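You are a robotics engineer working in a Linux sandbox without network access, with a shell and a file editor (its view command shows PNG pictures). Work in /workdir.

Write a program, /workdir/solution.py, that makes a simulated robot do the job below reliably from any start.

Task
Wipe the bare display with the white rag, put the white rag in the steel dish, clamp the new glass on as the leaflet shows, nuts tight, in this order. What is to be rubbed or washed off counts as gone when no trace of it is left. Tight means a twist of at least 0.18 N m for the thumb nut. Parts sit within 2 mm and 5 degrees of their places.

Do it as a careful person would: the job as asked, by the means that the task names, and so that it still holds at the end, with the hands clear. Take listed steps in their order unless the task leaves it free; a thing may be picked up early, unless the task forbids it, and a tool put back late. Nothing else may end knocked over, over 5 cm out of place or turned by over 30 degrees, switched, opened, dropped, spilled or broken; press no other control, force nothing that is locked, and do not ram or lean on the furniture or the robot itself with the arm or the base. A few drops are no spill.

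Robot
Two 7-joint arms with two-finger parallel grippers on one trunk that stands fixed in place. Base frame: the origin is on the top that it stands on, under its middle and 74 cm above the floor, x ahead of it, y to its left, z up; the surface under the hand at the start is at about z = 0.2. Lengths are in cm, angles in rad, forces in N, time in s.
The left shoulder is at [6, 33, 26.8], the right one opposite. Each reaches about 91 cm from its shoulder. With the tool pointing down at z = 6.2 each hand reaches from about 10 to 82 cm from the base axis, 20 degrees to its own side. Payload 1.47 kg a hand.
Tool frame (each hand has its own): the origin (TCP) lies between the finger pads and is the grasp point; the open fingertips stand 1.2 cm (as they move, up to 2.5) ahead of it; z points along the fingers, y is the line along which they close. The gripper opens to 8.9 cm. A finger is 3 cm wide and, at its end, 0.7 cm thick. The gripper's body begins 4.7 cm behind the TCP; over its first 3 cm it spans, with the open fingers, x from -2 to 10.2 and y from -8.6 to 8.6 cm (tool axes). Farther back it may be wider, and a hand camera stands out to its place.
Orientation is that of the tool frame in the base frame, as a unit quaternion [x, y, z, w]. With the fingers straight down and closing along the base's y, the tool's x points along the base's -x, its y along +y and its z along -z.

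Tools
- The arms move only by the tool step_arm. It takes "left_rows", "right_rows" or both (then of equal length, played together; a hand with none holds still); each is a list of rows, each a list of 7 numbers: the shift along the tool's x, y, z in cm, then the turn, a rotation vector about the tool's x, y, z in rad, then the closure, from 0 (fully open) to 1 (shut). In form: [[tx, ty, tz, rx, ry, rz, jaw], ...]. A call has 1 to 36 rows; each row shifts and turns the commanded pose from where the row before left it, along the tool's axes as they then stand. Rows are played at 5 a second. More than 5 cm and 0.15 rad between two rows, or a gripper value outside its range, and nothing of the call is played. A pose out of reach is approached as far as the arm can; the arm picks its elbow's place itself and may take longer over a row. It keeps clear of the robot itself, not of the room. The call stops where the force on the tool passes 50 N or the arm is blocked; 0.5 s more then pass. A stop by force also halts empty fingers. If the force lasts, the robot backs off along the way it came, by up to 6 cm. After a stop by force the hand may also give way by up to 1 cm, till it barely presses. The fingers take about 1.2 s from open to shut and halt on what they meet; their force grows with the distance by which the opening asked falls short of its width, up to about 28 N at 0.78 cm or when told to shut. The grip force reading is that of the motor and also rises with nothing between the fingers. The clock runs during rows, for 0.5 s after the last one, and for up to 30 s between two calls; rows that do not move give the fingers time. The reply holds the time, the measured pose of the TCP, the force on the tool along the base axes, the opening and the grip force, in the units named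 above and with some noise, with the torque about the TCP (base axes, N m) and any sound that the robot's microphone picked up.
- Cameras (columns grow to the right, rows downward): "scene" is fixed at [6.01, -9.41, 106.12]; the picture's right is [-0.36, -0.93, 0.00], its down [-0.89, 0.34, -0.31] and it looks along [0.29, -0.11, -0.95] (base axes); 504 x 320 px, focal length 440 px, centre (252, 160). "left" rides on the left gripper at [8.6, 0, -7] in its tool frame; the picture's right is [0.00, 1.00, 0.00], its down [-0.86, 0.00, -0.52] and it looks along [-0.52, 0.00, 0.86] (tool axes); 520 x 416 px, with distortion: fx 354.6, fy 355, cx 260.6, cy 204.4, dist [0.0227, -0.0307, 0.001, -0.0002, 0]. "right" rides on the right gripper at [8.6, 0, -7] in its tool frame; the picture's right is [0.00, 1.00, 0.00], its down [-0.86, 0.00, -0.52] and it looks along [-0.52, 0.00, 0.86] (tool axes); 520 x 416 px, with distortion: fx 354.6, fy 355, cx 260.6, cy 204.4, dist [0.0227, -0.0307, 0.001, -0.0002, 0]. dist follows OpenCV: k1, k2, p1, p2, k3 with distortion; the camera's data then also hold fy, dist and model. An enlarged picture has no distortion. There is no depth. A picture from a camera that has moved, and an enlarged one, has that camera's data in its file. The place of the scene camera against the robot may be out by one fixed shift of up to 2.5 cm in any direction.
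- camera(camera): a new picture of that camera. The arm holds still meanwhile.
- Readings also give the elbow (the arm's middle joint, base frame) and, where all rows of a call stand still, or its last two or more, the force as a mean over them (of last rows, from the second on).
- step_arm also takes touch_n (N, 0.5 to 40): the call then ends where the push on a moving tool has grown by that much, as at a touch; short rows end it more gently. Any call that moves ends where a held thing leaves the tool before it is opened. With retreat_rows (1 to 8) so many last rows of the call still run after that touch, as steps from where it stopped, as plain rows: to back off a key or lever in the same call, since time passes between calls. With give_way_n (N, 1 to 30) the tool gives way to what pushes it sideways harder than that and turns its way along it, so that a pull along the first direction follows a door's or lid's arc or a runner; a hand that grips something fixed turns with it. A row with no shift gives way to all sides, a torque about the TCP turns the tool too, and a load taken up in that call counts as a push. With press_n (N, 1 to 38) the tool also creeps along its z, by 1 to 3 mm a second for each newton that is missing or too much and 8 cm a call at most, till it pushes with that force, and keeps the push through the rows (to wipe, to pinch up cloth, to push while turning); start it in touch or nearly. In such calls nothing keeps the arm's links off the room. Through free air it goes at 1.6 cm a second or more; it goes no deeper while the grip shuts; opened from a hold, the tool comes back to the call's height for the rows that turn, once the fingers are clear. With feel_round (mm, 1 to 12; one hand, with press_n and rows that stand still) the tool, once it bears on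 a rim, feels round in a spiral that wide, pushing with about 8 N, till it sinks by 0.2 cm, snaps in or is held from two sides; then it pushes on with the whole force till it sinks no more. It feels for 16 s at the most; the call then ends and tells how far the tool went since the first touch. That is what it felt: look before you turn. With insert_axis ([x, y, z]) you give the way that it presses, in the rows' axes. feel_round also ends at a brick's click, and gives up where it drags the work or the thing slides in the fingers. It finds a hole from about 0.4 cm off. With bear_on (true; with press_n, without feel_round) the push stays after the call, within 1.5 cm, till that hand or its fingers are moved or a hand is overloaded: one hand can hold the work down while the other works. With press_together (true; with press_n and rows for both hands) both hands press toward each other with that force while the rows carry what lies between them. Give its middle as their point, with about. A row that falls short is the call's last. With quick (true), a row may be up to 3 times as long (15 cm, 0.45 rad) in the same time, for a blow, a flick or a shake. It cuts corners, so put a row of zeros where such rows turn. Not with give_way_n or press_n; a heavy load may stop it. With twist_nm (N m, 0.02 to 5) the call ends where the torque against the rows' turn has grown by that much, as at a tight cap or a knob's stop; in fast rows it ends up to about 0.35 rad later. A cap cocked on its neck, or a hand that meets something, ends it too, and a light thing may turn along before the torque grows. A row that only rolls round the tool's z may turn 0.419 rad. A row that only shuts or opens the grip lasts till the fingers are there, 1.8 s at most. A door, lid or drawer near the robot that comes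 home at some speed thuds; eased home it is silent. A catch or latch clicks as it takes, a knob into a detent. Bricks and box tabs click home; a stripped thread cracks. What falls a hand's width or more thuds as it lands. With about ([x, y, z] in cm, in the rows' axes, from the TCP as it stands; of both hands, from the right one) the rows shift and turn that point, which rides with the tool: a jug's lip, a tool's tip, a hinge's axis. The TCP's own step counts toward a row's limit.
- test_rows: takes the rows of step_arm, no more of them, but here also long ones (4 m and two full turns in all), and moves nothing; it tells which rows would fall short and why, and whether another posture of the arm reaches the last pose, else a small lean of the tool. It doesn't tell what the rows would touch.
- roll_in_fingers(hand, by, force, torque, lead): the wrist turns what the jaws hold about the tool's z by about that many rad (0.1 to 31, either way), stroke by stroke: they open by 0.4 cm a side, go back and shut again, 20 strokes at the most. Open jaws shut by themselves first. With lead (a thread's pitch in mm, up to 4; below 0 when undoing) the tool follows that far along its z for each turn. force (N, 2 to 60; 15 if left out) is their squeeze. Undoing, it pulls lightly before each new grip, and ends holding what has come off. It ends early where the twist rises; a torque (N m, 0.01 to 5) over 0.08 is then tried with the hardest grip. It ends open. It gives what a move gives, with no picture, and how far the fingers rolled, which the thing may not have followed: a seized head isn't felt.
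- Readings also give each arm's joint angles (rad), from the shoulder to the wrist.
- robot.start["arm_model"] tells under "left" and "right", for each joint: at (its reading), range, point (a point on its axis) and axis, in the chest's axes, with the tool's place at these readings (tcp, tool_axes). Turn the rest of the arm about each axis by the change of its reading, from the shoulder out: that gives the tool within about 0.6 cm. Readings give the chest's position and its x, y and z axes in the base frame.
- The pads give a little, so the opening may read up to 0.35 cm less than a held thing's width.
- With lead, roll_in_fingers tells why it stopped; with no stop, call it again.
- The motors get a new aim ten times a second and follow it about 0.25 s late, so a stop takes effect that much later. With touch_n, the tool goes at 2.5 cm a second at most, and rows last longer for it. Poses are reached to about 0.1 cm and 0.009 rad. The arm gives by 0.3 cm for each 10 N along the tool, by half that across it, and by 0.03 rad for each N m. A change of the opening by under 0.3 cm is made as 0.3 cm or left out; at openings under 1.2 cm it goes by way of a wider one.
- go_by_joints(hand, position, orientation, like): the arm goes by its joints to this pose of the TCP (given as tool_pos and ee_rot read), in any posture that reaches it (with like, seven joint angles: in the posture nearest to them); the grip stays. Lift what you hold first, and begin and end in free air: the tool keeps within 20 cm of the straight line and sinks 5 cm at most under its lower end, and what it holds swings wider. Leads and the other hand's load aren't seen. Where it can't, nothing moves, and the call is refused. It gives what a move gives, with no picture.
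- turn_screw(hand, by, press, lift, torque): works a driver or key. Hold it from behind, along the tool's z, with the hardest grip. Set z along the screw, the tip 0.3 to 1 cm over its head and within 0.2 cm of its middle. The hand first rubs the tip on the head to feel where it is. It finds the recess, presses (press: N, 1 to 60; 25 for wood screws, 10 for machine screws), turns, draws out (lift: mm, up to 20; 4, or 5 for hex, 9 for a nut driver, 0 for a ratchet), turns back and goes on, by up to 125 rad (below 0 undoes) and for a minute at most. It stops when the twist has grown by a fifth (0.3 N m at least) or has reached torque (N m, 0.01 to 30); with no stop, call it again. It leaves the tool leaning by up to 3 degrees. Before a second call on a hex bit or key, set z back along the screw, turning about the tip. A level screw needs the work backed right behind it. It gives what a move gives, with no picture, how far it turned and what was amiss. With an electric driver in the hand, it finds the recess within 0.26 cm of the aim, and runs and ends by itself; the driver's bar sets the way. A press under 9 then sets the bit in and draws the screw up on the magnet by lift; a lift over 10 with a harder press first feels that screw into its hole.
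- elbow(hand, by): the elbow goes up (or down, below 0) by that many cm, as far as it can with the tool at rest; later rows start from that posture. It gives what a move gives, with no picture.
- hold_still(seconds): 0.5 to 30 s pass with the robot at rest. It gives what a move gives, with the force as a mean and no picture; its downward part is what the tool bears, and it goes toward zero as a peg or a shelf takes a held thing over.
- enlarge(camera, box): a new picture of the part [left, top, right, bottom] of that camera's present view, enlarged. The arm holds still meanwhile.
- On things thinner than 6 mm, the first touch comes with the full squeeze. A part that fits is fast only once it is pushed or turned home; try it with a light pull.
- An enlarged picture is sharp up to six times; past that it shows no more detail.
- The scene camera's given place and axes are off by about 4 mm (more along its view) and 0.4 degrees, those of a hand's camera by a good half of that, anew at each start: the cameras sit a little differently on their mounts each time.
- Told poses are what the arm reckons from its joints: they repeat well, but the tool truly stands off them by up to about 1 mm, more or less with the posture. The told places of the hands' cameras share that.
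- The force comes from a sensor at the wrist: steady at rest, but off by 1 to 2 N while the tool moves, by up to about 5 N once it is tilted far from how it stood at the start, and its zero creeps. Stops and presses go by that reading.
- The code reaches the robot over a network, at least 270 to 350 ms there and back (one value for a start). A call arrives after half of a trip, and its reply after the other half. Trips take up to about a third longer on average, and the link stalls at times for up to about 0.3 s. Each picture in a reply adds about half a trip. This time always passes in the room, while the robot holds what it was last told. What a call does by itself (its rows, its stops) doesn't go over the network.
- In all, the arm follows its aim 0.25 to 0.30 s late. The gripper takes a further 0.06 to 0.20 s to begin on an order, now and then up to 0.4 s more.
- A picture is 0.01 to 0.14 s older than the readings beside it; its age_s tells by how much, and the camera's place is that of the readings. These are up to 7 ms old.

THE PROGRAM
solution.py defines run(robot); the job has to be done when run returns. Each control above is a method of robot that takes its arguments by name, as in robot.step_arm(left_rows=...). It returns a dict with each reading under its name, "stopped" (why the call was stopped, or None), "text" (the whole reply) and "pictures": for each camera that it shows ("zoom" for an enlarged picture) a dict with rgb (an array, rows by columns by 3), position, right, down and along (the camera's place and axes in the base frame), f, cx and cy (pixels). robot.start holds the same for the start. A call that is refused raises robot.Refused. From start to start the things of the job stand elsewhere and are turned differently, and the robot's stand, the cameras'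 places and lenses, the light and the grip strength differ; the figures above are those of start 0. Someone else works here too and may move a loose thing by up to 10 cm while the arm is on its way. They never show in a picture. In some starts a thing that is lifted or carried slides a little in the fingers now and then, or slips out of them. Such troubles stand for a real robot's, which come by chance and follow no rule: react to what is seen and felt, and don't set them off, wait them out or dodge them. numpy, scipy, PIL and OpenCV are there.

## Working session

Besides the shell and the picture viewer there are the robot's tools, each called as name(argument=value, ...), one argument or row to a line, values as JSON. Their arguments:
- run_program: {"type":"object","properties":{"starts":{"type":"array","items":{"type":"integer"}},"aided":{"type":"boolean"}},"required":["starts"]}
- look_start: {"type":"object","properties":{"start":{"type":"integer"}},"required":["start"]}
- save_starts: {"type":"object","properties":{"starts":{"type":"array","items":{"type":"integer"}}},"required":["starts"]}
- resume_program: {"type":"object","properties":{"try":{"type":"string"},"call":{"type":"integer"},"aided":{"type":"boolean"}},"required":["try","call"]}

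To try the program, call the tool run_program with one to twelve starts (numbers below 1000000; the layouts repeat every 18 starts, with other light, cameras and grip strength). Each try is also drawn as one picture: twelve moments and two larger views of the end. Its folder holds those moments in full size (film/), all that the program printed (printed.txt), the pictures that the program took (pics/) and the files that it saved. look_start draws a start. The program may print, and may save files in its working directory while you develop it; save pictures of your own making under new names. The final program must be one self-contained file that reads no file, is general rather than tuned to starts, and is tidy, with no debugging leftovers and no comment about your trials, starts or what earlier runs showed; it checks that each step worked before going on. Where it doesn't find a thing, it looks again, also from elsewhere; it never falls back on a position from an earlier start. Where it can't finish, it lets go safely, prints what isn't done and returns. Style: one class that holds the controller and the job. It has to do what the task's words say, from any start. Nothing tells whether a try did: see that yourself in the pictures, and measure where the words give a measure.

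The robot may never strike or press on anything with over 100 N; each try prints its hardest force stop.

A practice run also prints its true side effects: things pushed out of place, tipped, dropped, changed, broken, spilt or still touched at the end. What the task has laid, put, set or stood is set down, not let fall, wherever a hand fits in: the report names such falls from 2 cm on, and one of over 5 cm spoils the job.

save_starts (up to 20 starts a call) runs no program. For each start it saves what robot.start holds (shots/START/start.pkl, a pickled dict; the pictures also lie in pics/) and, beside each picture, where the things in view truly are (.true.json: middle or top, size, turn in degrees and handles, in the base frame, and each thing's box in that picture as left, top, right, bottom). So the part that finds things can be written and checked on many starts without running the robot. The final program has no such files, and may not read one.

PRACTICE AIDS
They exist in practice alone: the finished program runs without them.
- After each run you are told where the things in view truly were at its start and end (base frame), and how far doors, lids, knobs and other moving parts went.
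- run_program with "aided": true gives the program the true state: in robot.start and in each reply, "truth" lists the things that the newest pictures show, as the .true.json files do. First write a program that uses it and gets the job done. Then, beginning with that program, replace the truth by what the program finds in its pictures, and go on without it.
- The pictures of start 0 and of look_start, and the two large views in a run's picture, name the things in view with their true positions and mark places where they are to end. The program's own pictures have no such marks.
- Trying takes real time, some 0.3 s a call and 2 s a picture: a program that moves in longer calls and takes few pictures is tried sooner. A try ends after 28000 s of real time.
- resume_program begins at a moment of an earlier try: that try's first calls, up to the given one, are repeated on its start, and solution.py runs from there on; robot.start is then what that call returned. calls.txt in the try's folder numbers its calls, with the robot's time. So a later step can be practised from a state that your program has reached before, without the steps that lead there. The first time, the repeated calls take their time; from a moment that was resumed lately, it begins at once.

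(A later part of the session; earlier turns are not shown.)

```bash
cd /workdir; cat src/g_job.py; cat dev/harness.py; cat dev/ed.py
```

```text
    # ------------------------------------------------------------------ the job

    def over_face(self, arm, display, ahead, aside):
        """With the rag in the hand, go to where the camera sees the display's whole face."""
        poses = [at_height(self.lying(display), 21.0) @ pointing_down(0, 0, 0, turn) @ frame((ahead - 2.2, aside, 0))
                 for turn in (0.0, np.pi)]
        self.go(arm, max(poses, key=lambda pose: min(self.room_at(arm, pose, 1.0), 3.0)
                         - 0.2 * abs(wrap(heading_of(pose) - heading_of(self.aim[arm[0]])))))

    def inspect_face(self, display, ahead=0.0, aside=0.0):
        """Take the rag to the display and look at its face from two sides; returns the arm and the face."""
        for _ in range(5):
            arm = self.fetch(self.all_of(RAG)[0], self.turned(DISPLAY, lifted(self.lying(display), DISPLAY.size[2])))
            views, before = [], display.pose
            for side in (5.5, -5.5):
                self.over_face(arm, display, ahead, aside + side)
                views.append(self.look(arm[0]))
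            shown = [find_edges(view, DISPLAY, before, 0.1).seen.mean() for view in views]
            clearer, other = views if shown[0] > shown[1] + 0.1 else views[::-1]
            if self.still_there(display, clearer) and refound(other, DISPLAY, before).support > 0.5:
                return arm, face_of(views, display.pose)
        raise RuntimeError("the display could not be seen well")

    def wipe_display(self):
        """Wipe at least three times, and once more after the last trace of the smear has gone.

        The viewpoints shift from round to round, so that the lamps' reflections are not taken for smear.
        """
        display = self.all_of(DISPLAY)[0]
        arm, face = self.inspect_face(display)
        self.smear = face if self.smear is None else self.smear
        faces, clean = [], []
        for count, shift in enumerate(2 * ((1.0, 2.0), (2.0, -2.0), (0.0, 0.0))):
            self.rub(arm, lifted(self.lying(display), DISPLAY.size[2]), count % 2)
            arm, face = self.inspect_face(display, *shift)
            faces.append(face)
            clean.append(smear_left(self.smear, np.min(faces, 0)) < 0.1)
            if count >= 2 and all(clean[-2:]):
                break
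        if not clean[-1]:
            self.undone.append("wiping the last trace off the display")

    def rub(self, arm, face, reverse):
        """One round of zigzag strokes over the face, from its middle to either end."""
        hand, bare = arm[0], face[2, 3] + fingertip(self.width(arm[0]))
        poses = [at_height(face, HOVER) @ pointing_down(0, 0, 0, np.pi * turn) for turn in (reverse, 1 - reverse)]
        self.go(arm, max(poses, key=lambda pose: min(self.room_at(arm, at_height(pose, bare), 1.0), 4.0)))
        if not self.lower(hand, bare + 0.15, step=0.3, force=2.5):
            raise RuntimeError("too little of the rag stands out of the fingers")
        stops = [(0.0, 0.0)]
        for end in (1, -1):
            stops += [(end * along, across) for along in (1.6, 3.2, 3.2) for across in (1.7, -1.7)] + [(0.0, 0.0)]
        rows = [row for a, b in zip(stops, stops[1:]) for row in self.rows(hand, level(*a, 0), level(*b, 0), 0.9)]
        for first in range(0, len(rows), 24):
            stopped = self.call("step_arm", **{hand + "_rows": rows[first:first + 24]}, press_n=4)["stopped"]
            self.aim[hand] = self.tool(hand)
            if stopped or self.tool(hand)[2, 3] < bare - 0.1:
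                raise RuntimeError("the rag did not glide over the display")
        self.rise(hand)

    def stow_rag(self):
        """Lay the rag into the dish, the fingers opening along it."""
        rag, dish = self.all_of(RAG)[0], self.all_of(DISH)[0]
        for _ in range(5):
            floors = self.turned(DISH, self.lying(dish) @ level(0, 0, 0.4, np.pi / 2))
            arm = self.fetch(rag, floors)
            hand, best = arm[0], self.best_goal(arm, rag, floors)[0]
            self.go(arm, at_height(floors[best] @ inverse(rag.in_hand), 18.0) @ frame((-1.5, 0, 0)))
            if self.still_there(dish, self.look(hand)):
                break
        else:
            raise RuntimeError("the dish could not be seen well")
        self.go(arm, pointing_down(*dish.pose[:2, 3], HOVER, heading_of(self.aim[hand])))
        self.lower(hand, floors[0][2, 3] + fingertip(self.width(hand)) + 0.3, step=0.3, force=2.5)
        self.release(hand, 6.0)
        self.slide(hand, lifted(self.aim[hand], 4.0))
        view = self.look(hand)
        if not self.note(rag, sightings([view], RAG, rag.pose, 8.0)):
            self.search(rag)
        self.still_there(dish, view)
        if np.any(np.abs(inverse(dish.pose) @ rag.pose)[:2, 3] > (3.0, 2.5)):
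            raise RuntimeError("the rag does not lie in the dish")

    def place_on_jig(self, thing, along, turns):
        """Put a part into its place on the jig's axis, with one of these turns."""
        def goals(hand):
            return [self.jig[hand] @ level(along, 0, thing.kind.seat, turn) for turn in turns]

        arm = self.fetch(thing, goals("right"))
        goal = goals(arm[0])[self.best_goal(arm, thing, goals(arm[0]))[0]]
        self.insert(arm, goal)
        self.release(arm[0])
        if not self.sits_at(thing, arm[0], goal):
            thing.upset = True
            raise RuntimeError(f"the {thing.kind.name} does not sit in its place")
        thing.pose = goal

    def turn_nut(self, nut, along, turns=None):
        """Run a nut down its stud by so many turns or, without a number, till it is tight; returns the hand."""
        options = [(self.room_at(arm, pose, 4.0), arm, pose) for arm in ARMS for turn in np.arange(8) * np.pi / 4
                   for pose in [self.jig[arm[0]] @ pointing_down(along, 0, HOVER, turn)]]
        _, arm, pose = max(options, key=lambda option: min(option[0], 6.0) - 0.5 * ARMS.index(option[1]))
        hand = arm[0]
        self.park("left" if hand == "right" else "right")
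        self.rise(hand)
        self.grip(hand, NUT.held + 1.2)
        self.go(arm, pose)
        if self.lower(hand, nut.pose[2, 3] + NUT.bite + fingertip(NUT.held), step=0.3):
            raise RuntimeError("the fingers met something at the nut")
        left, tight = 2 * np.pi * (turns or 9), False
        while left > 0.5 and not tight:
            reply = self.call("roll_in_fingers", hand=hand, by=min(left, 31.0), lead=STUD.pitch_mm,
                              torque=TIGHT_NUT.torque)
            self.aim[hand], self.opening[hand] = self.tool(hand), self.width(hand)
            stopped = reply["stopped"] or ""
            twists = re.findall(r"about ([\d.]+) N m", stopped)
            tight = "torque" in stopped or any(float(twist) >= TIGHT_NUT.enough for twist in twists)
            if stopped and not tight:
                raise RuntimeError(f"the nut could not be turned: {stopped}")
            rolled = abs(reply["fingers rolled"])
            left -= max(rolled, 1.0)
            sunk = rolled / (2 * np.pi) * STUD.pitch_mm / 10
            nut.pose = at_height(nut.pose, max(TIGHT_NUT.seat, nut.pose[2, 3] - sunk))
        self.rise(hand)
        if turns is None and not tight:
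            raise RuntimeError("the nut does not come tight")
        return hand

    def secure_nut(self, nut, along):
        """Tighten a nut and see that it has come down onto its washer."""
        hand = self.turn_nut(nut, along)
        if not self.sits_at(nut, hand, self.jig[hand] @ level(along, 0, TIGHT_NUT.seat)):
            raise RuntimeError("the nut has not come down onto its washer")

    def recover(self):
        """After a mishap: set down what the hands hold and draw them up."""
        for hand in HANDS:
            if self.load[hand] is None and self.tool(hand)[2, 3] < HOVER - 0.5:
                self.grip(hand, min(self.width(hand) + 0.4, FULL_OPENING))
            self.rise(hand)
            if self.load[hand] is not None:
                self.put_aside((hand, self.style(hand)))

    def persist(self, step, *arguments):
        """Do a step, starting it afresh after a mishap. Returns whether it got done."""
        self.blocked = []
        for attempt in range(8):
            try:
                if attempt:
                    self.recover()
                step(*arguments)
                return True
            except (RuntimeError, ValueError, cv2.error, self.robot.Refused) as mishap:
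                print(f"Mishap: {mishap}.")
        return False

    def steps(self):
        """The job, as (what is to be done, method, arguments)."""
        yield "finding the things", self.survey
        for arm in ARMS[:2]:
            yield "measuring the jig", self.measure_jig, arm
        yield "wiping the display", self.wipe_display
        yield "putting the rag into the dish", self.stow_rag
        either_way, any_way = (0.0, np.pi), np.pi / 4 * np.array([0, 4, 2, 6, 1, 3, 5, 7])
        for kind, along, turns in ((GUIDE, -GUIDE_ALONG, [0.0]), (DISPLAY, 0, [np.pi]), (GLASS, 0, either_way),
                                   (PAD, 0, either_way), (PLATE, 0, either_way)):
            yield f"placing the {kind.name}", self.place_on_jig, self.all_of(kind)[0], along, turns
        studs = (-STUD.along, STUD.along)
        for kind in (WASHER, NUT):
            pair = sorted(self.all_of(kind), key=lambda thing: (inverse(self.jig["right"]) @ thing.pose)[0, 3])
            for thing, along in zip(pair, studs):
                yield f"placing a {kind.name}", self.place_on_jig, thing, along, any_way
        yield "running the first nut down", self.turn_nut, pair[0], studs[0], 5
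        yield "running the second nut down", self.turn_nut, pair[1], studs[1]
        for nut, along in zip(pair, studs):
            yield "tightening the nuts", self.secure_nut, nut, along

    def run(self):
        """Do the steps in their order as far as they succeed, then clear the hands and report."""
        for what, *step in self.steps():
            if not self.persist(*step):
                self.undone.append(what + ", and all that follows")
                break
        self.persist(self.recover)
        for hand in HANDS:
            self.persist(self.park, hand)
        print(f"Not done: {'; '.join(self.undone)}." if self.undone else "The job is done.")


def run(robot):
    Job(robot).run()
import sys,pickle,time,os; sys.path.insert(0,os.path.dirname(os.path.abspath(__file__)))
from job import *
import job as J
np.set_printoptions(precision=2,suppress=True,linewidth=200)
NAMES={'rag':'white rag','dish':'steel dish','end guide':'end guide','display':'bare display','glass':'cover glass','pad':'silicone pad','pressure plate':'pressure plate','washer':'nylon washer','nut':'thumb nut'}
def P(T): return '(%.2f %.2f %.2f %.1f° t%.1f)'%(*T[:3,3],np.degrees(heading_of(T)),np.degrees(tilt_of(T)))
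class Dev(Job):
    count=0; tag='v'; skip=(); first=0; last=99; after=False; drops={}
    def __init__(s,robot):
        s.rng=np.random.default_rng(int(sum(np.asarray(p['rgb']).sum() for p in robot.start.get('pictures',{}).values()))); s.truth={}; s.t0=time.time(); s.seen=[]
        super().__init__(robot); s.note(robot.start)
    def note_truth(s,r):
        s.seen=r.get('truth') or []
        for t in s.seen:
            c=t.get('centre') or t.get('top'); s.truth[(t['name'],)+tuple(np.round(np.array(c[:2])/4))]=t
    def true(s,kind,pose):
        c=[t for t in s.seen if t['name']==NAMES.get(kind.name) and 'centre' in t]
        if not c: return ''
        t=min(c,key=lambda t:np.hypot(*(np.array(t['centre'][:2])-pose[:2,3])))
        return 'TRUE %s %s y%s t%s'%(t['centre'][:2],t.get('foot_top_z'),t.get('yaw'),t.get('tilt'))
    def say(s,*a): print('[%6.1f|%5.0f]'%(s.state['time'],time.time()-s.t0),*a)
    def call(s,control,**a):
        try: r=super().call(control,**a)
        except s.robot.Refused as e:
            s.say('   REFUSED',control,str(e)[:200],{k:np.round(v,2).tolist() for k,v in a.items() if k in('position','like')}); raise
        except RuntimeError:
            s.say('   LOST in',control,s.state['stopped'],[s.state[h+'_tool_pos'] for h in HANDS],[s.width(h) for h in HANDS]); raise
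        if control=='go_by_joints':
            d=np.abs(s.joints(a['hand'])-a['like']).max()
            if d>0.25: s.say('   posture off',d.round(2),np.array(a['like']),s.joints(a['hand']))
        if control=='roll_in_fingers': s.say('   roll',a['hand'],a['by'],r.get('fingers rolled'),r.get('strokes'),r['stopped'],P(s.tool(a['hand'])))
        elif r['stopped'] and not('touch_n' in a and 'as much as was asked' in r['stopped']): s.say('   STOPPED',control,r['stopped'][:200])
        if 'feel_round' in a: s.say('   FELT',{k:v for k,v in r.items() if not k.startswith(('left','right','chest','text','pict','time','stopped','truth'))})
        return r
    def look(s,hand):
        v=super().look(hand); s.count+=1
        d={k:getattr(v,k) for k in('hand','tool','opening','told','focal','centre','lens','arms')}
        d.update(rgb=v.rgb.astype(np.uint8),truth=list(s.truth.values()),now=s.seen,time=s.state['time'],mount=s.mount[hand],leaflet=s.leaflet,jig=s.jig.get(hand),aim=s.aim[hand],cast=v.cast)
        d['load']=None if s.load[hand] is None else (s.load[hand].kind.name,s.load[hand].in_hand)
        pickle.dump(d,open(f'v{s.count:03d}_{s.tag}_{sys._getframe(1).f_code.co_name}.pkl','wb'))
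        return v
    def persist(s,step,*a):
        k=[x.kind.name.split()[-1] for x in a if hasattr(x,'kind')]
        s.tag=k[0] if k else step.__name__.split('_')[-1]
        s.nstep=getattr(s,'nstep',-1)+1
        if s.nstep<s.first or s.nstep>s.last or step.__name__ in s.skip or (k and k[0] in s.skip): return True
        pickle.dump({n:getattr(s,n) for n in('things','jig','mount','cast','leaflet','mat','rest','smear','aim','opening','links','chest','state')}|{'state':{n:v for n,v in s.state.items() if n not in('pictures','text','truth')}},open(f'state{s.nstep:02d}.st','wb'))
        if s.after:
            s.after=False; h=max(HANDS,key=lambda h:apart(s.tool(h),level(*PARKING[h,s.style(h)]))); a[0].pose=at_height(flat(s.tool(h)),MAT); a[0].upset=True
        s.say('==',step.__name__,*k,'#%d'%s.nstep); s.t1=s.state['time']+100*(step.__name__=='wipe_display'); s.late=0; ok=super().persist(step,*a)
        if s.drops and not ok and s.nstep>2 and step.__name__ not in('recover','park'):
            print('Not done',step.__name__,*k); s.lenient=True; s.t1=s.state['time']; super().persist(s.recover); return True
        if step.__name__=='measure_jig': h=a[0][0]; s.say('  jig',P(s.jig[h]),s.mount[h][:3,3],np.degrees(turn_of(s.mount[h])))
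        if step.__name__=='survey': s.say('  leaflet',s.leaflet is not None and P(s.leaflet))
        return ok
    def note(s,thing,found=None):
        if found is None: return s.note_truth(thing)
        ok=super().note(thing,found); found=sorted(found,key=lambda x:-x.score-x.support); who=sys._getframe(1).f_code.co_name
        s.say('  '+who,s.count,thing.kind.name,ok,P(thing.pose) if thing.pose is not None else None,' '.join('%.2f+%.2f/%.2f'%(x.score,x.support,x.seen) for x in found[:3]),[round(x.area) for x in found if hasattr(x,'area')] or '',s.true(thing.kind,thing.pose) if who!='survey' and thing.pose is not None else '')
        return ok
    def confirm(s,thing,view):
        ok=super().confirm(thing,view)
        if thing.examined: f=FITS[-1]; s.say('  verify',s.count,ok,P(f.pose),'%.2f/%.2f'%(f.support,f.seen))
        return ok
    def search(s,thing):
        if s.drops and s.state['time']-s.t1>s.cap: raise RuntimeError('time')
        return super().search(thing)
    lenient=False
    def fetch(s,*a):
        if s.drops and s.state['time']-s.t1>s.cap: raise RuntimeError('time')
        return super().fetch(*a)
    cap=450
    def take(s,thing,plan):
        s.say('  take',plan.arm,P(plan.pose),'open %.1f merit %.2f'%(plan.opening,plan.merit),'off %.1f'%-plan.in_hand[0,3],'FEEL'*int(plan.feel),'RELAY'*plan.relay); super().take(thing,plan)
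        if not thing.kind.soft and s.rng.random()<s.drops.get(thing.kind.name.split()[-1],0) and not getattr(thing,'dropped',0):
            thing.dropped=1; h=plan.arm[0]; share=s.rng.choice([0,0,.3,.6,1.0]); p=s.tool(h).copy(); j=s.jig[h]
            p[:2,3]+=share*((j[:2,3]+s.rng.normal(0,2,2) if not thing.kind.soft else s.all_of(DISPLAY)[0].pose[:2,3])-p[:2,3])
            if share: s.travel(plan.arm,p)
            else: s.slide(h,lifted(s.aim[h],-s.rng.uniform(0,3)))
            s.say('  DROP',share,P(s.tool(h))); QUIET.append(1)
            jaw=max(0,1-(thing.kind.size[1]*(not thing.kind.soft)+0.8+2*thing.kind.soft)/8.89); was=1-s.opening[h]/8.89
            way=j[:3,3]-s.tool(h)[:3,3]; way[2]=0; way=(way/np.linalg.norm(way))@s.tool(h)[:3,:3]*(s.rng.uniform(0.5,3) if 0<share<1 else 0)
            rows=[[*map(float,way),0,0,0,float(np.clip(x,0,1))] for x in (was,jaw,jaw,jaw)]
            s.robot.step_arm(**{h+'_rows':rows}); s.call('hold_still',seconds=0.6) if 0 else None
            s.state.update(s.robot.hold_still(seconds=0.6)); s.aim[h]=s.tool(h); s.slide(h,s.aim[h])
    def go(s,arm,pose):
        h=arm[0]; t=s.load[h]
        if t is not None and t.kind.soft and 'rag' in s.drops:
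            if not hasattr(s,'when'): s.when=[int(s.rng.choice([0,0,1,2,3,4])),int(s.rng.integers(8,14))]; s.gone=0
            s.gone+=1
            if s.gone-1 in s.when:
                s.rise(h); a=s.tool(h); share=s.rng.choice([0,0,.2,.5,.8,1.0]); p=a.copy(); p[:3,3]+=share*(pose[:3,3]-a[:3,3])
                if share: s.travel(arm,p)
                s.say('  DROP',s.gone-1,share,P(s.tool(h))); QUIET.append(1); s.t1+=200
                s.robot.step_arm(**{h+'_rows':[[0,0,0,0,0,0,0.35]]*5})
                s.state.update(s.robot.hold_still(seconds=0.6)); s.aim[h]=s.tool(h); s.slide(h,s.aim[h])
        return super().go(arm,pose)
    def grip(s,hand,o):
        w=super().grip(hand,o)
        if w>o+0.15 or sys._getframe(1).f_code.co_name=='take': s.say('  grip',w,s.state[hand+'_grasp_force'],P(s.tool(hand)),s.state[hand+'_wrist_force'])
        return w
    def lower(s,hand,z,*a,**k):
        t=super().lower(hand,z,*a,**k); L=s.load[hand]
        if t or L: s.say('  lower to %.2f'%z,'touch' if t else 'free','%.2f'%s.tool(hand)[2,3],'part %.2f'%(s.tool(hand)@L.in_hand)[2,3] if L else '')
        return t
    def check_hold(s,hand):
        L=s.load[hand]; before=L.in_hand
        try: return super().check_hold(hand)
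        finally:
            f=HELD[-1]; s.say('  hold',s.count,P(inverse(before)@inverse(s.tool(hand))@f.raw),'%.2f/%.2f'%(f.support,f.seen),'at',P(f.raw),s.true(L.kind,f.raw))
    def sits_at(s,thing,hand,goal):
        ok=super().sits_at(thing,hand,goal); f=FITS[-1]
        s.say('  sits',s.count,ok,P(inverse(goal)@f.pose),'%.2f/%.2f'%(f.support,f.seen),s.true(thing.kind,goal)); return ok or s.lenient or bool(set(s.skip)&set('display glass pad plate washer'.split()))
    def inspect_face(s,d,*a):
        arm,face=super().inspect_face(d,*a); np.save(f'face{s.count:03d}.npy',face)
        if s.smear is not None: s.faces=getattr(s,'faces',[])+[face]; s.say('  smear %.3f %.3f'%(smear_left(s.smear,face),smear_left(s.smear,np.min(s.faces,0))))
        return arm,face
    def set_upright(s,t,plan):
        s.say('  RIGHT',plan.arm,'goal',P(plan.goal),np.round(s.posture(*plan.arm,plan.goal@inverse(plan.in_hand)),2)); super().set_upright(t,plan); s.t1+=40
    def plan_pull(s,t):
        p=super().plan_pull(t); s.say('  PULL',p and (p.arm,P(p.pose),p.shift[:2,3])); s.t1+=20; return p
    def put_aside(s,arm,goals=None):
        t=s.load[arm[0]]; super().put_aside(arm,goals); s.say('  aside',P(t.pose))
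QUIET=[];SEEN=[];HELD=[];FITS=[]
def _wrap():
    a,b,c=J.sightings,J.held_pose,J.fit
    def sightings(*x,**k): r=a(*x,**k); SEEN.extend(r); SEEN.sort(key=lambda s:-s.score-s.support); return r
    def held_pose(*x,**k): r=b(*x,**k); r.raw=r.pose; HELD.append(r); return r
    def fit(*x,**k): r=c(*x,**k); FITS[:]=[r]; return r
    J.sightings,J.held_pose,J.fit=sightings,held_pose,fit
class Spy:
    def __init__(s,r): s.r=r; s.job=None
    def __getattr__(s,n):
        a=getattr(s.r,n)
        if n in('camera','enlarge'):
            def f(**k):
                r=a(**k); s.job.note(r); return r
            return f
        return a
class Tee:
    def __init__(s): s.f=open('log.txt','w',buffering=1); s.o=sys.stdout; s.on=False
    def write(s,t):
        s.f.write(t)
        if t.startswith(('Not done','The job')) or (t.startswith('Mishap') and not QUIET): s.o.write(t+'\n')
    def flush(s): pass
def make(robot,cls=Dev):
    sys.stdout=Tee(); _wrap()
    sp=Spy(robot); j=cls(sp); sp.job=j; return j
def load(f):
    d=pickle.load(open(f,'rb')); d['rgb']=d['rgb'].astype(np.float32); return Record(**d)
def sub(path,*pairs):
    p='/workdir/'+path; s=open(p).read()
    for a,b in zip(pairs[::2],pairs[1::2]):
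        assert s.count(a)==1,(path,s.count(a),a[:80])
        s=s.replace(a,b)
    open(p,'w').write(s)
def between(path,start,end,new):
    p='/workdir/'+path; s=open(p).read(); i=s.index(start); k=s.index(end,i) if end else len(s)
    open(p,'w').write(s[:i]+new+s[k:])
```

```bash
cd /workdir; cat src/d_vision.py; cat dev/off.py dev/g1.py
```

```text
    # ------------------------------------------------------------------ looking

    def look(self, hand):
        """A picture from the hand's camera."""
        view = Record(hand=hand, tool=self.tool(hand), opening=self.width(hand))
        picture = self.robot.camera(camera=hand)["pictures"][hand]
        axes = np.transpose([picture["right"], picture["down"], picture["along"]])
        view.told = frame(picture["position"], Rotation.from_matrix(axes).as_rotvec())
        view.focal = np.array([picture["f"], picture.get("fy", picture["f"])])
        view.centre = np.array([picture["cx"], picture["cy"]]) - 0.5
        view.lens = np.array(picture.get("dist", np.zeros(5)), float)
        view.rgb = np.asarray(picture["rgb"], np.float32)
        view.arms = {side: self.chain(side, self.joints(side))[:2] for side in HANDS}
        return self.develop(view)

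    def develop(self, view):
        """Work out what a view needs before things are looked for in it."""
        view.camera = mounted(view, self.mount[view.hand])
        view.smooth = cv2.GaussianBlur(view.rgb, (0, 0), 0.7)
        view.free = np.ones(view.rgb.shape[:2], np.float32)
        load = self.load[view.hand]
        if load is None or load.kind.soft:      # a rigid load is itself what is looked at, and nothing hides it
            self.hide_robot(view)
            if self.leaflet is not None:
                hide(view, apply(self.leaflet, [(x * LEAFLET.width / 2, z / np.tan(LEAFLET.slope) + y, z)
                                                for x in np.linspace(-1.03, 1.03, 9) for y in (0, 6)
                                                for z in np.linspace(0, LEAFLET.height, 6)]))
        cast = colour_cast(view.rgb)
        view.cast = self.cast[view.hand] = self.cast[view.hand] if cast is None else cast
        view.colours = colour_maps(view)
        if load is not None and load.kind.soft:
            self.hide_rag(view)
        return view

    @staticmethod
    def hide_robot(view):
        """Take the hand's own fingers, the mast, the columns and the other arm out of a view."""
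        side, tip = view.opening / 2 - 0.25, fingertip(view.opening) + 0.25
        for sign in (-1, 1):
            hide(view, apply(view.tool, [(x, sign * (side + y), z) for x in (-1.8, 1.8) for y, z in
                                         ((0, tip), (1.3, tip), (0, -5), (5, -5), (2.6, tip - 4))]))
        cube = np.array(np.meshgrid(*[(-1, 1)] * 3)).reshape(3, -1).T
        hide(view, [(x, y, z) for x, y in disc(9.0, x=-2, sides=12) for z in range(0, 30, 3)])
        for hand, (tool, points) in view.arms.items():
            hide(view, [(*(points[0, :2] + corner), z) for corner in disc(2 * COLUMN_RADIUS - 1, sides=12)
                        for z in (0, 2)])
            if hand != view.hand:
                hide(view, apply(tool, cube * (7, 9, 9) + (4, 0, -6)))
                for a, b in ((3, 5), (5, 6)):
                    hide(view, np.r_[points[a] + 5 * cube, points[b] + 5 * cube])

    @staticmethod
    def hide_rag(view):
        """Take the held rag out of a view: the room about the fingertips, and all cloth that joins onto them."""
        hide(view, apply(view.tool, [(x, y, z) for x in (-3, 4) for y in (-1.6, 1.6) for z in (-3, 3.6)]))
        cloth = cv2.morphologyEx((view.colours["cloth"] > 0.5).astype(np.uint8), cv2.MORPH_OPEN, np.ones((9, 9)))
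        labels = cv2.connectedComponents(cloth)[1].astype(np.float32)
        fold = project(view, apply(view.tool, [(x, y, 2.6) for x in (0, 1, 2) for y in (-0.5, 0, 0.5)]))
        rag = np.isin(labels, sample(labels, np.round(fold))) & (cloth > 0)
        view.free[cv2.dilate(rag.astype(np.uint8), np.ones((21, 21))) > 0] = 0.0

    def look_from(self, x, y, z, heading, centred=False):
        """A picture from above a place, with whichever arm gets there, an empty one first; None if none does.

        The camera is on the side of heading, or nearly. If centred, the place is in the picture's middle.
        """
        for turn in (0.0, 0.8, -0.8, 1.6, -1.6):
            pose = pointing_down(x, y, z, heading + turn) @ frame((centred * (z / 2 - 5.1), 0, 0))
            for arm in sorted(ARMS, key=lambda arm: (self.load[arm[0]] is not None, (arm[0] == "left") != (y > -10))):
                load = self.load[arm[0]]
                if load is not None and arm[1] != self.style(arm[0]):
                    continue
                if self.room_at(arm, pose, self.width(arm[0]), load) > 0.5:
                    self.park("left" if arm[0] == "right" else "right")
                    if self.travel(arm, pose):
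                        if load is None and self.width(arm[0]) < 6:
                            self.grip(arm[0], FULL_OPENING)
                        return self.look(arm[0])
        return None

    # ------------------------------------------------------------------ finding things

    def survey(self):
        """Look over the bench and note where the leaflet, the mat and the things of the job are."""
        views = [view for view in (self.look_from(*place, np.pi / 2) for place in LOOKOUTS) if view]
        if not views:
            raise RuntimeError("the bench could not be looked over")
        foot = [("grey", [slab(LEAFLET.width, 2.0) + (0, 1)])]
        score, pose = matches(views, foot, MAT, np.radians(np.arange(-125, -54, 2.0)), (36, -70, 66, 20), 0.25, 1)[0]
        self.leaflet = at_height(pose, 0.0) if score > 0.3 else None
        self.overview = [self.develop(view) for view in views]
        kinds = (BED, DISH, RAG, DISPLAY, GLASS, GUIDE, PAD, PLATE, WASHER, WASHER, NUT, NUT)
        self.things = [Record(number=number, kind=kind, pose=None, origin=None, upset=False, examined=False,
                              searches=0, failed=[], misses=0) for number, kind in enumerate(kinds)]
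        for thing in self.things:
            self.note(thing, sightings(self.overview, thing.kind, most=1 + len(self.taken_places(thing))))
        for thing in self.things:
            if thing.pose is None:
                self.search(thing)
            if thing.kind is BED:
                self.bounds = thing.pose[:2, 3] + (STOCK.from_jig, -WALL_FROM_JIG)
        display, glass = (self.all_of(kind)[0].pose for kind in (DISPLAY, GLASS))
        self.rest = level(*(display[:3, 3] + glass[:3, 3]) / 2, heading_of(display) + np.pi / 2)

    def all_of(self, kind):
        return [thing for thing in self.things if thing.kind.name == kind.name]

    def taken_places(self, thing):
        """The poses of the things that it could be taken for: its twin, and in the open all of its colour."""
        return [other.pose for other in self.things if other is not thing and other.pose is not None
                and other.kind.patches[0][0] == thing.kind.patches[0][0]
                and (other.kind.name == thing.kind.name or not thing.upset)]

    def note(self, thing, found):
        """Take the best of these sightings as a thing's place, if it is good enough; returns whether it is."""
        found = [seen for seen in found if seen.seen > 0.4 and seen.score + seen.support > seen.kind.sure
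                 and all(apart(seen.pose, pose) > 1.5 for pose in self.taken_places(thing))]
        if found:
            best = max(found, key=lambda seen: seen.score + seen.support)
            turn = 0.0 if thing.pose is None else wrap(heading_of(thing.pose) - heading_of(best.pose))
            period = best.kind.period
            thing.pose = best.pose @ level(0, 0, 0, round(turn / period) * period if period else turn)
            thing.kind, thing.upset = best.kind, False
        return bool(found)

    def search(self, thing):
        """Look for a thing about its last place, then all over the bench, the nearer parts first."""
        places, tried = list(LOOKOUTS + MORE_LOOKOUTS), self.taken_places(thing)
        thing.searches += 1
        if thing.pose is not None:
            if self.examine(thing, thing.pose):
                return
            x, y = thing.pose[:2, 3]
            places = [(x, y, 24.0)] + sorted(places, key=lambda place: np.hypot(place[0] - x, place[1] - y))
        views = (self.look_from(*place, heading) for place in places for heading in (np.pi / 2, -np.pi / 2))
        for view in filter(None, views):
            for seen in sightings([view], thing.kind, most=3):
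                if seen.score > 0.45 and seen.seen > 0.3 and all(apart(seen.pose, pose) > 4 for pose in tried):
                    tried.append(seen.pose)
                    if len(tried) < 12 and self.examine(thing, seen.pose):
                        return
        raise RuntimeError(f"the {thing.kind.name} was not found")

    def examine(self, thing, place, again=True):
        """Look at a place from two sides; if the thing is about, note how it lies. Returns whether it is."""
        kind, views = thing.kind, []
        heading = heading_of(place) + 0.8 * (thing.searches - 1)
        for _ in range(2):
            view = self.look_from(*place[:2, 3], 11.0 + 0.45 * kind.size[0], heading, centred=True)
            if view is not None:
                views.append(view)
                heading = heading_of(view.tool) + np.pi
        if not views:
            return False
        if kind.soft or not thing.upset:
            return self.note(thing, sightings(views, kind, place, 11.0, 1 + len(self.taken_places(thing))))
        guesses = rough_poses(views, kind, place, self.taken_places(thing))
        if again and guesses and apart(guesses[0], place) > 3.5 and self.examine(thing, guesses[0], again=False):
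            return True
        found = [seen for pose in guesses for seen in tumbled(views, kind, pose) if seen.support > kind.borne]
        thing.examined = self.note(thing, found)
        return thing.examined

    def confirm(self, thing, view):
        """Whether a view shows a thing close to its last place, which is then noted afresh."""
        kind = thing.kind
        if kind.soft:
            return self.note(thing, sightings([view], kind, thing.pose, 1.0))
        last = thing.pose if thing.examined else self.lying(thing)
        again = refound(view, kind, last)
        if thing.examined:
            return again.support > kind.borne and apart(again.pose, last) < 0.4
        seen = sightings([view], kind, last, 1.0, any_turn=False)[0]
        sure = seen.score + seen.support > kind.sure
        if again.support > max(0.8, seen.support + 0.05 if sure else 0):
            seen, again.score = again, 1.0
        return self.note(thing, [seen])

    def still_there(self, thing, view):
        """Whether a thing lies as it last did. If the view doesn't show it there, it is sought."""
        kind, before = thing.kind, self.lying(thing)
        if not self.confirm(thing, view):
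            thing.upset = True
            self.search(thing)
        change = inverse(before) @ self.lying(thing)
        return (thing.kind is kind and np.hypot(*change[:2, 3]) < (0.5 if thing.examined else 1.0)
                and abs(change[2, 3]) < 0.3 and np.linalg.norm(turn_of(change)) < 0.2)

    def measure_jig(self, arm):
        """Look at the jig's bed from both ends: this gives its place and how the camera sits on the hand."""
        hand, bed = arm[0], self.all_of(BED)[0]
        views = []
        for turn in (0.0, np.pi):
            for back, z in ((0.0, HOVER), (9.0, 17.0)):
                pose = at_height(flat(bed.pose), z) @ pointing_down(0, 0, 0, turn) @ frame((back, 0, 0))
                if self.room_at(arm, pose, self.width(hand)) > 0:
                    self.go(arm, pose)
                    views.append(self.look(hand))
        if len(views) < 3:
            raise RuntimeError(f"the {hand} arm cannot look at the jig")
        pose, mount, agreement = calibrate(views, at_height(flat(bed.pose), BED.rests))
        if agreement < 0.6:
            self.search(bed)
            raise RuntimeError("the jig could not be measured")
        mark = [sum(sample(view.colours["orange"], project(view, apply(pose, side * JIG_MARK))).sum()
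                    for view in views) for side in (1, -1)]
        bed.pose = pose @ level(0, 0, 0, 0.0 if mark[0] > mark[1] else np.pi)
        self.jig[hand], self.mount[hand] = at_height(bed.pose, 0.0), mount
        for view in self.overview:
            view.camera = mounted(view, self.mount[view.hand])
        self.mat = mat_in(self.overview)
from harness import *
import glob,os
START=pickle.load(open('/workdir/shots/0/start.pkl','rb'))
class Fake:
    start=START
    class Refused(Exception): pass
KINDS={k.name:k for k in (BED,RAG,DISH,GUIDE,DISPLAY,GLASS,PAD,PLATE,WASHER,NUT)}
def offjob():
    return Job(Fake())
def dload(j,f):
    v=load(f)
    if not hasattr(v,'arms'):
        v.arms={h:(pointing_down(0,-200,0,0) if h=='right' else pointing_down(0,200,0,0),np.array([j.links[h].points[0]]+[(0,300,0)]*6,float)) for h in HANDS}
    if hasattr(v,'mount'): j.mount[v.hand]=v.mount; j.leaflet=v.leaflet; j.cast[v.hand]=v.cast
    j.load[v.hand]=Record(kind=KINDS.get(v.load[0],PAD),in_hand=v.load[1]) if v.load else None
    v.file=f
    return j.develop(v)
def truths(v,kind,now=False):
    if kind is BED:
        r=[t for t in v.truth if t['name']=='white rag'][0]['centre']; return [level(round(r[0]-10.9),round(r[1]+6.4),1.4,np.pi/2)]
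    return [level(*t['centre'][:2],np.mean(t.get('foot_top_z',[.2,2.1]))-kind.size[2]/2,np.radians(t.get('yaw',0))+(np.pi if kind is GUIDE else 0)) for t in (v.now if now else v.truth) if t['name']==NAMES[kind.name]]
def draw(v,kind,pose,im=None,sc=1):
    if im is None: im=cv2.resize(np.ascontiguousarray(np.clip(v.rgb*1.3,0,255)[...,::-1]).astype(np.uint8),None,fx=sc,fy=sc,interpolation=cv2.INTER_CUBIC)
    e=find_edges(v,kind,pose,0.05)
    for p,w,o,s in zip(project(v,apply(pose,e.points)),e.weight,e.offset,e.seen):
        cv2.circle(im,tuple(np.round(((p+.5)*sc-.5)*8).astype(int)),8,(0,255,0) if w>0.15 and abs(o)<1.2 else (0,0,255) if s else (255,0,255),-1,cv2.LINE_AA,3)
    return im
def grid(ims,cols,f='/workdir/dev/m.png'):
    ims=list(ims)
    while len(ims)%cols: ims.append(ims[0]*0)
    cv2.imwrite(f,np.vstack([np.hstack(ims[i:i+cols]) for i in range(0,len(ims),cols)]))
RUNS=sorted(glob.glob('/workdir/runs/01[78]_*'))
from off import *
import json
_v=load(sorted(glob.glob('/workdir/runs/041_start504/v00*.pkl'))[3]); NOM=inverse(_v.tool)@_v.told
def pload(j,run,n,load=None,opening=6.0):
    f=glob.glob(f'/workdir/runs/{run}/pics/{int(n):03d}_*.png')[0]
    p=json.load(open(f[:-4]+'.json')); rgb=cv2.imread(f)[...,::-1].astype(np.float32)
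    axes=np.transpose([p['right'],p['down'],p['along']]); told=frame(p['position'],Rotation.from_matrix(axes).as_rotvec())
    v=Record(hand='right' if 'right' in f else 'left',tool=told@inverse(NOM),opening=opening,told=told,focal=np.array([p['f'],p['fy']]),centre=np.array([p['cx'],p['cy']])-.5,lens=np.array(p['dist'],float),rgb=rgb)
    v.arms={h:(pointing_down(0,-200,0,0) if h=='right' else pointing_down(0,200,0,0),np.array([j.links[h].points[0]]+[(0,300,0)]*6,float)) for h in HANDS}
    j.load[v.hand]=load and Record(kind=load)
    return j.develop(v)
def setup(run,ns,xy):
    j=offjob(); vs=[pload(j,run,n,opening=8.89) for n in ns]
    pose,mount,agree=calibrate(vs,level(*xy,JIG_TOP,np.pi/2)); j.mount['right']=mount; j.jig['right']=at_height(pose,0.); print('jig',P(pose),mount[:3,3],np.degrees(turn_of(mount)),agree)
    return j
if __name__=='__main__':
    run='042_start557'; j=setup(run,(21,23,26,28),(28,-25)); jig=j.jig['right']; ims=[]
    v=pload(j,run,149,opening=7.1); s=sightings([v],GLASS,level(25.1,6.1,1.3,np.radians(-31)),1.0,any_turn=False)[0]; print('rest',P(s.pose),s.support)
    ih=inverse(at_height(v.tool,1.3+GLASS.bite+fingertip(5.7)))@at_height(flat(s.pose),1.3); print(P(ih))
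    for n in (156,159):
        v=pload(j,run,n,GLASS,5.6); h=held_pose(v,GLASS,v.tool@ih); print(n,P(v.tool),P(h.pose),P(inverse(v.tool@ih)@h.pose),h.support); ims.append(draw(v,GLASS,h.pose,sc=2)); ih=inverse(v.tool)@h.pose
    v=pload(j,run,167,None,6.7); goal=jig@level(0,0,GLASS.seat); s=fit([v],GLASS,goal,(0.3,0.3,0.2,0.03,0.03,0.03)); print(P(v.tool),P(inverse(goal)@s.pose),s.support,s.seen); ims.append(draw(v,GLASS,s.pose,sc=2))
    v=pload(j,run,146,None,6.7); goal=jig@level(0,0,DISPLAY.seat,np.pi); s=fit([v],DISPLAY,goal,(0.3,0.3,0.2,0.03,0.03,0.03)); print(P(v.tool),P(inverse(goal)@s.pose),s.support,s.seen); ims.append(draw(v,DISPLAY,s.pose,sc=2))
    grid(ims,2)
```

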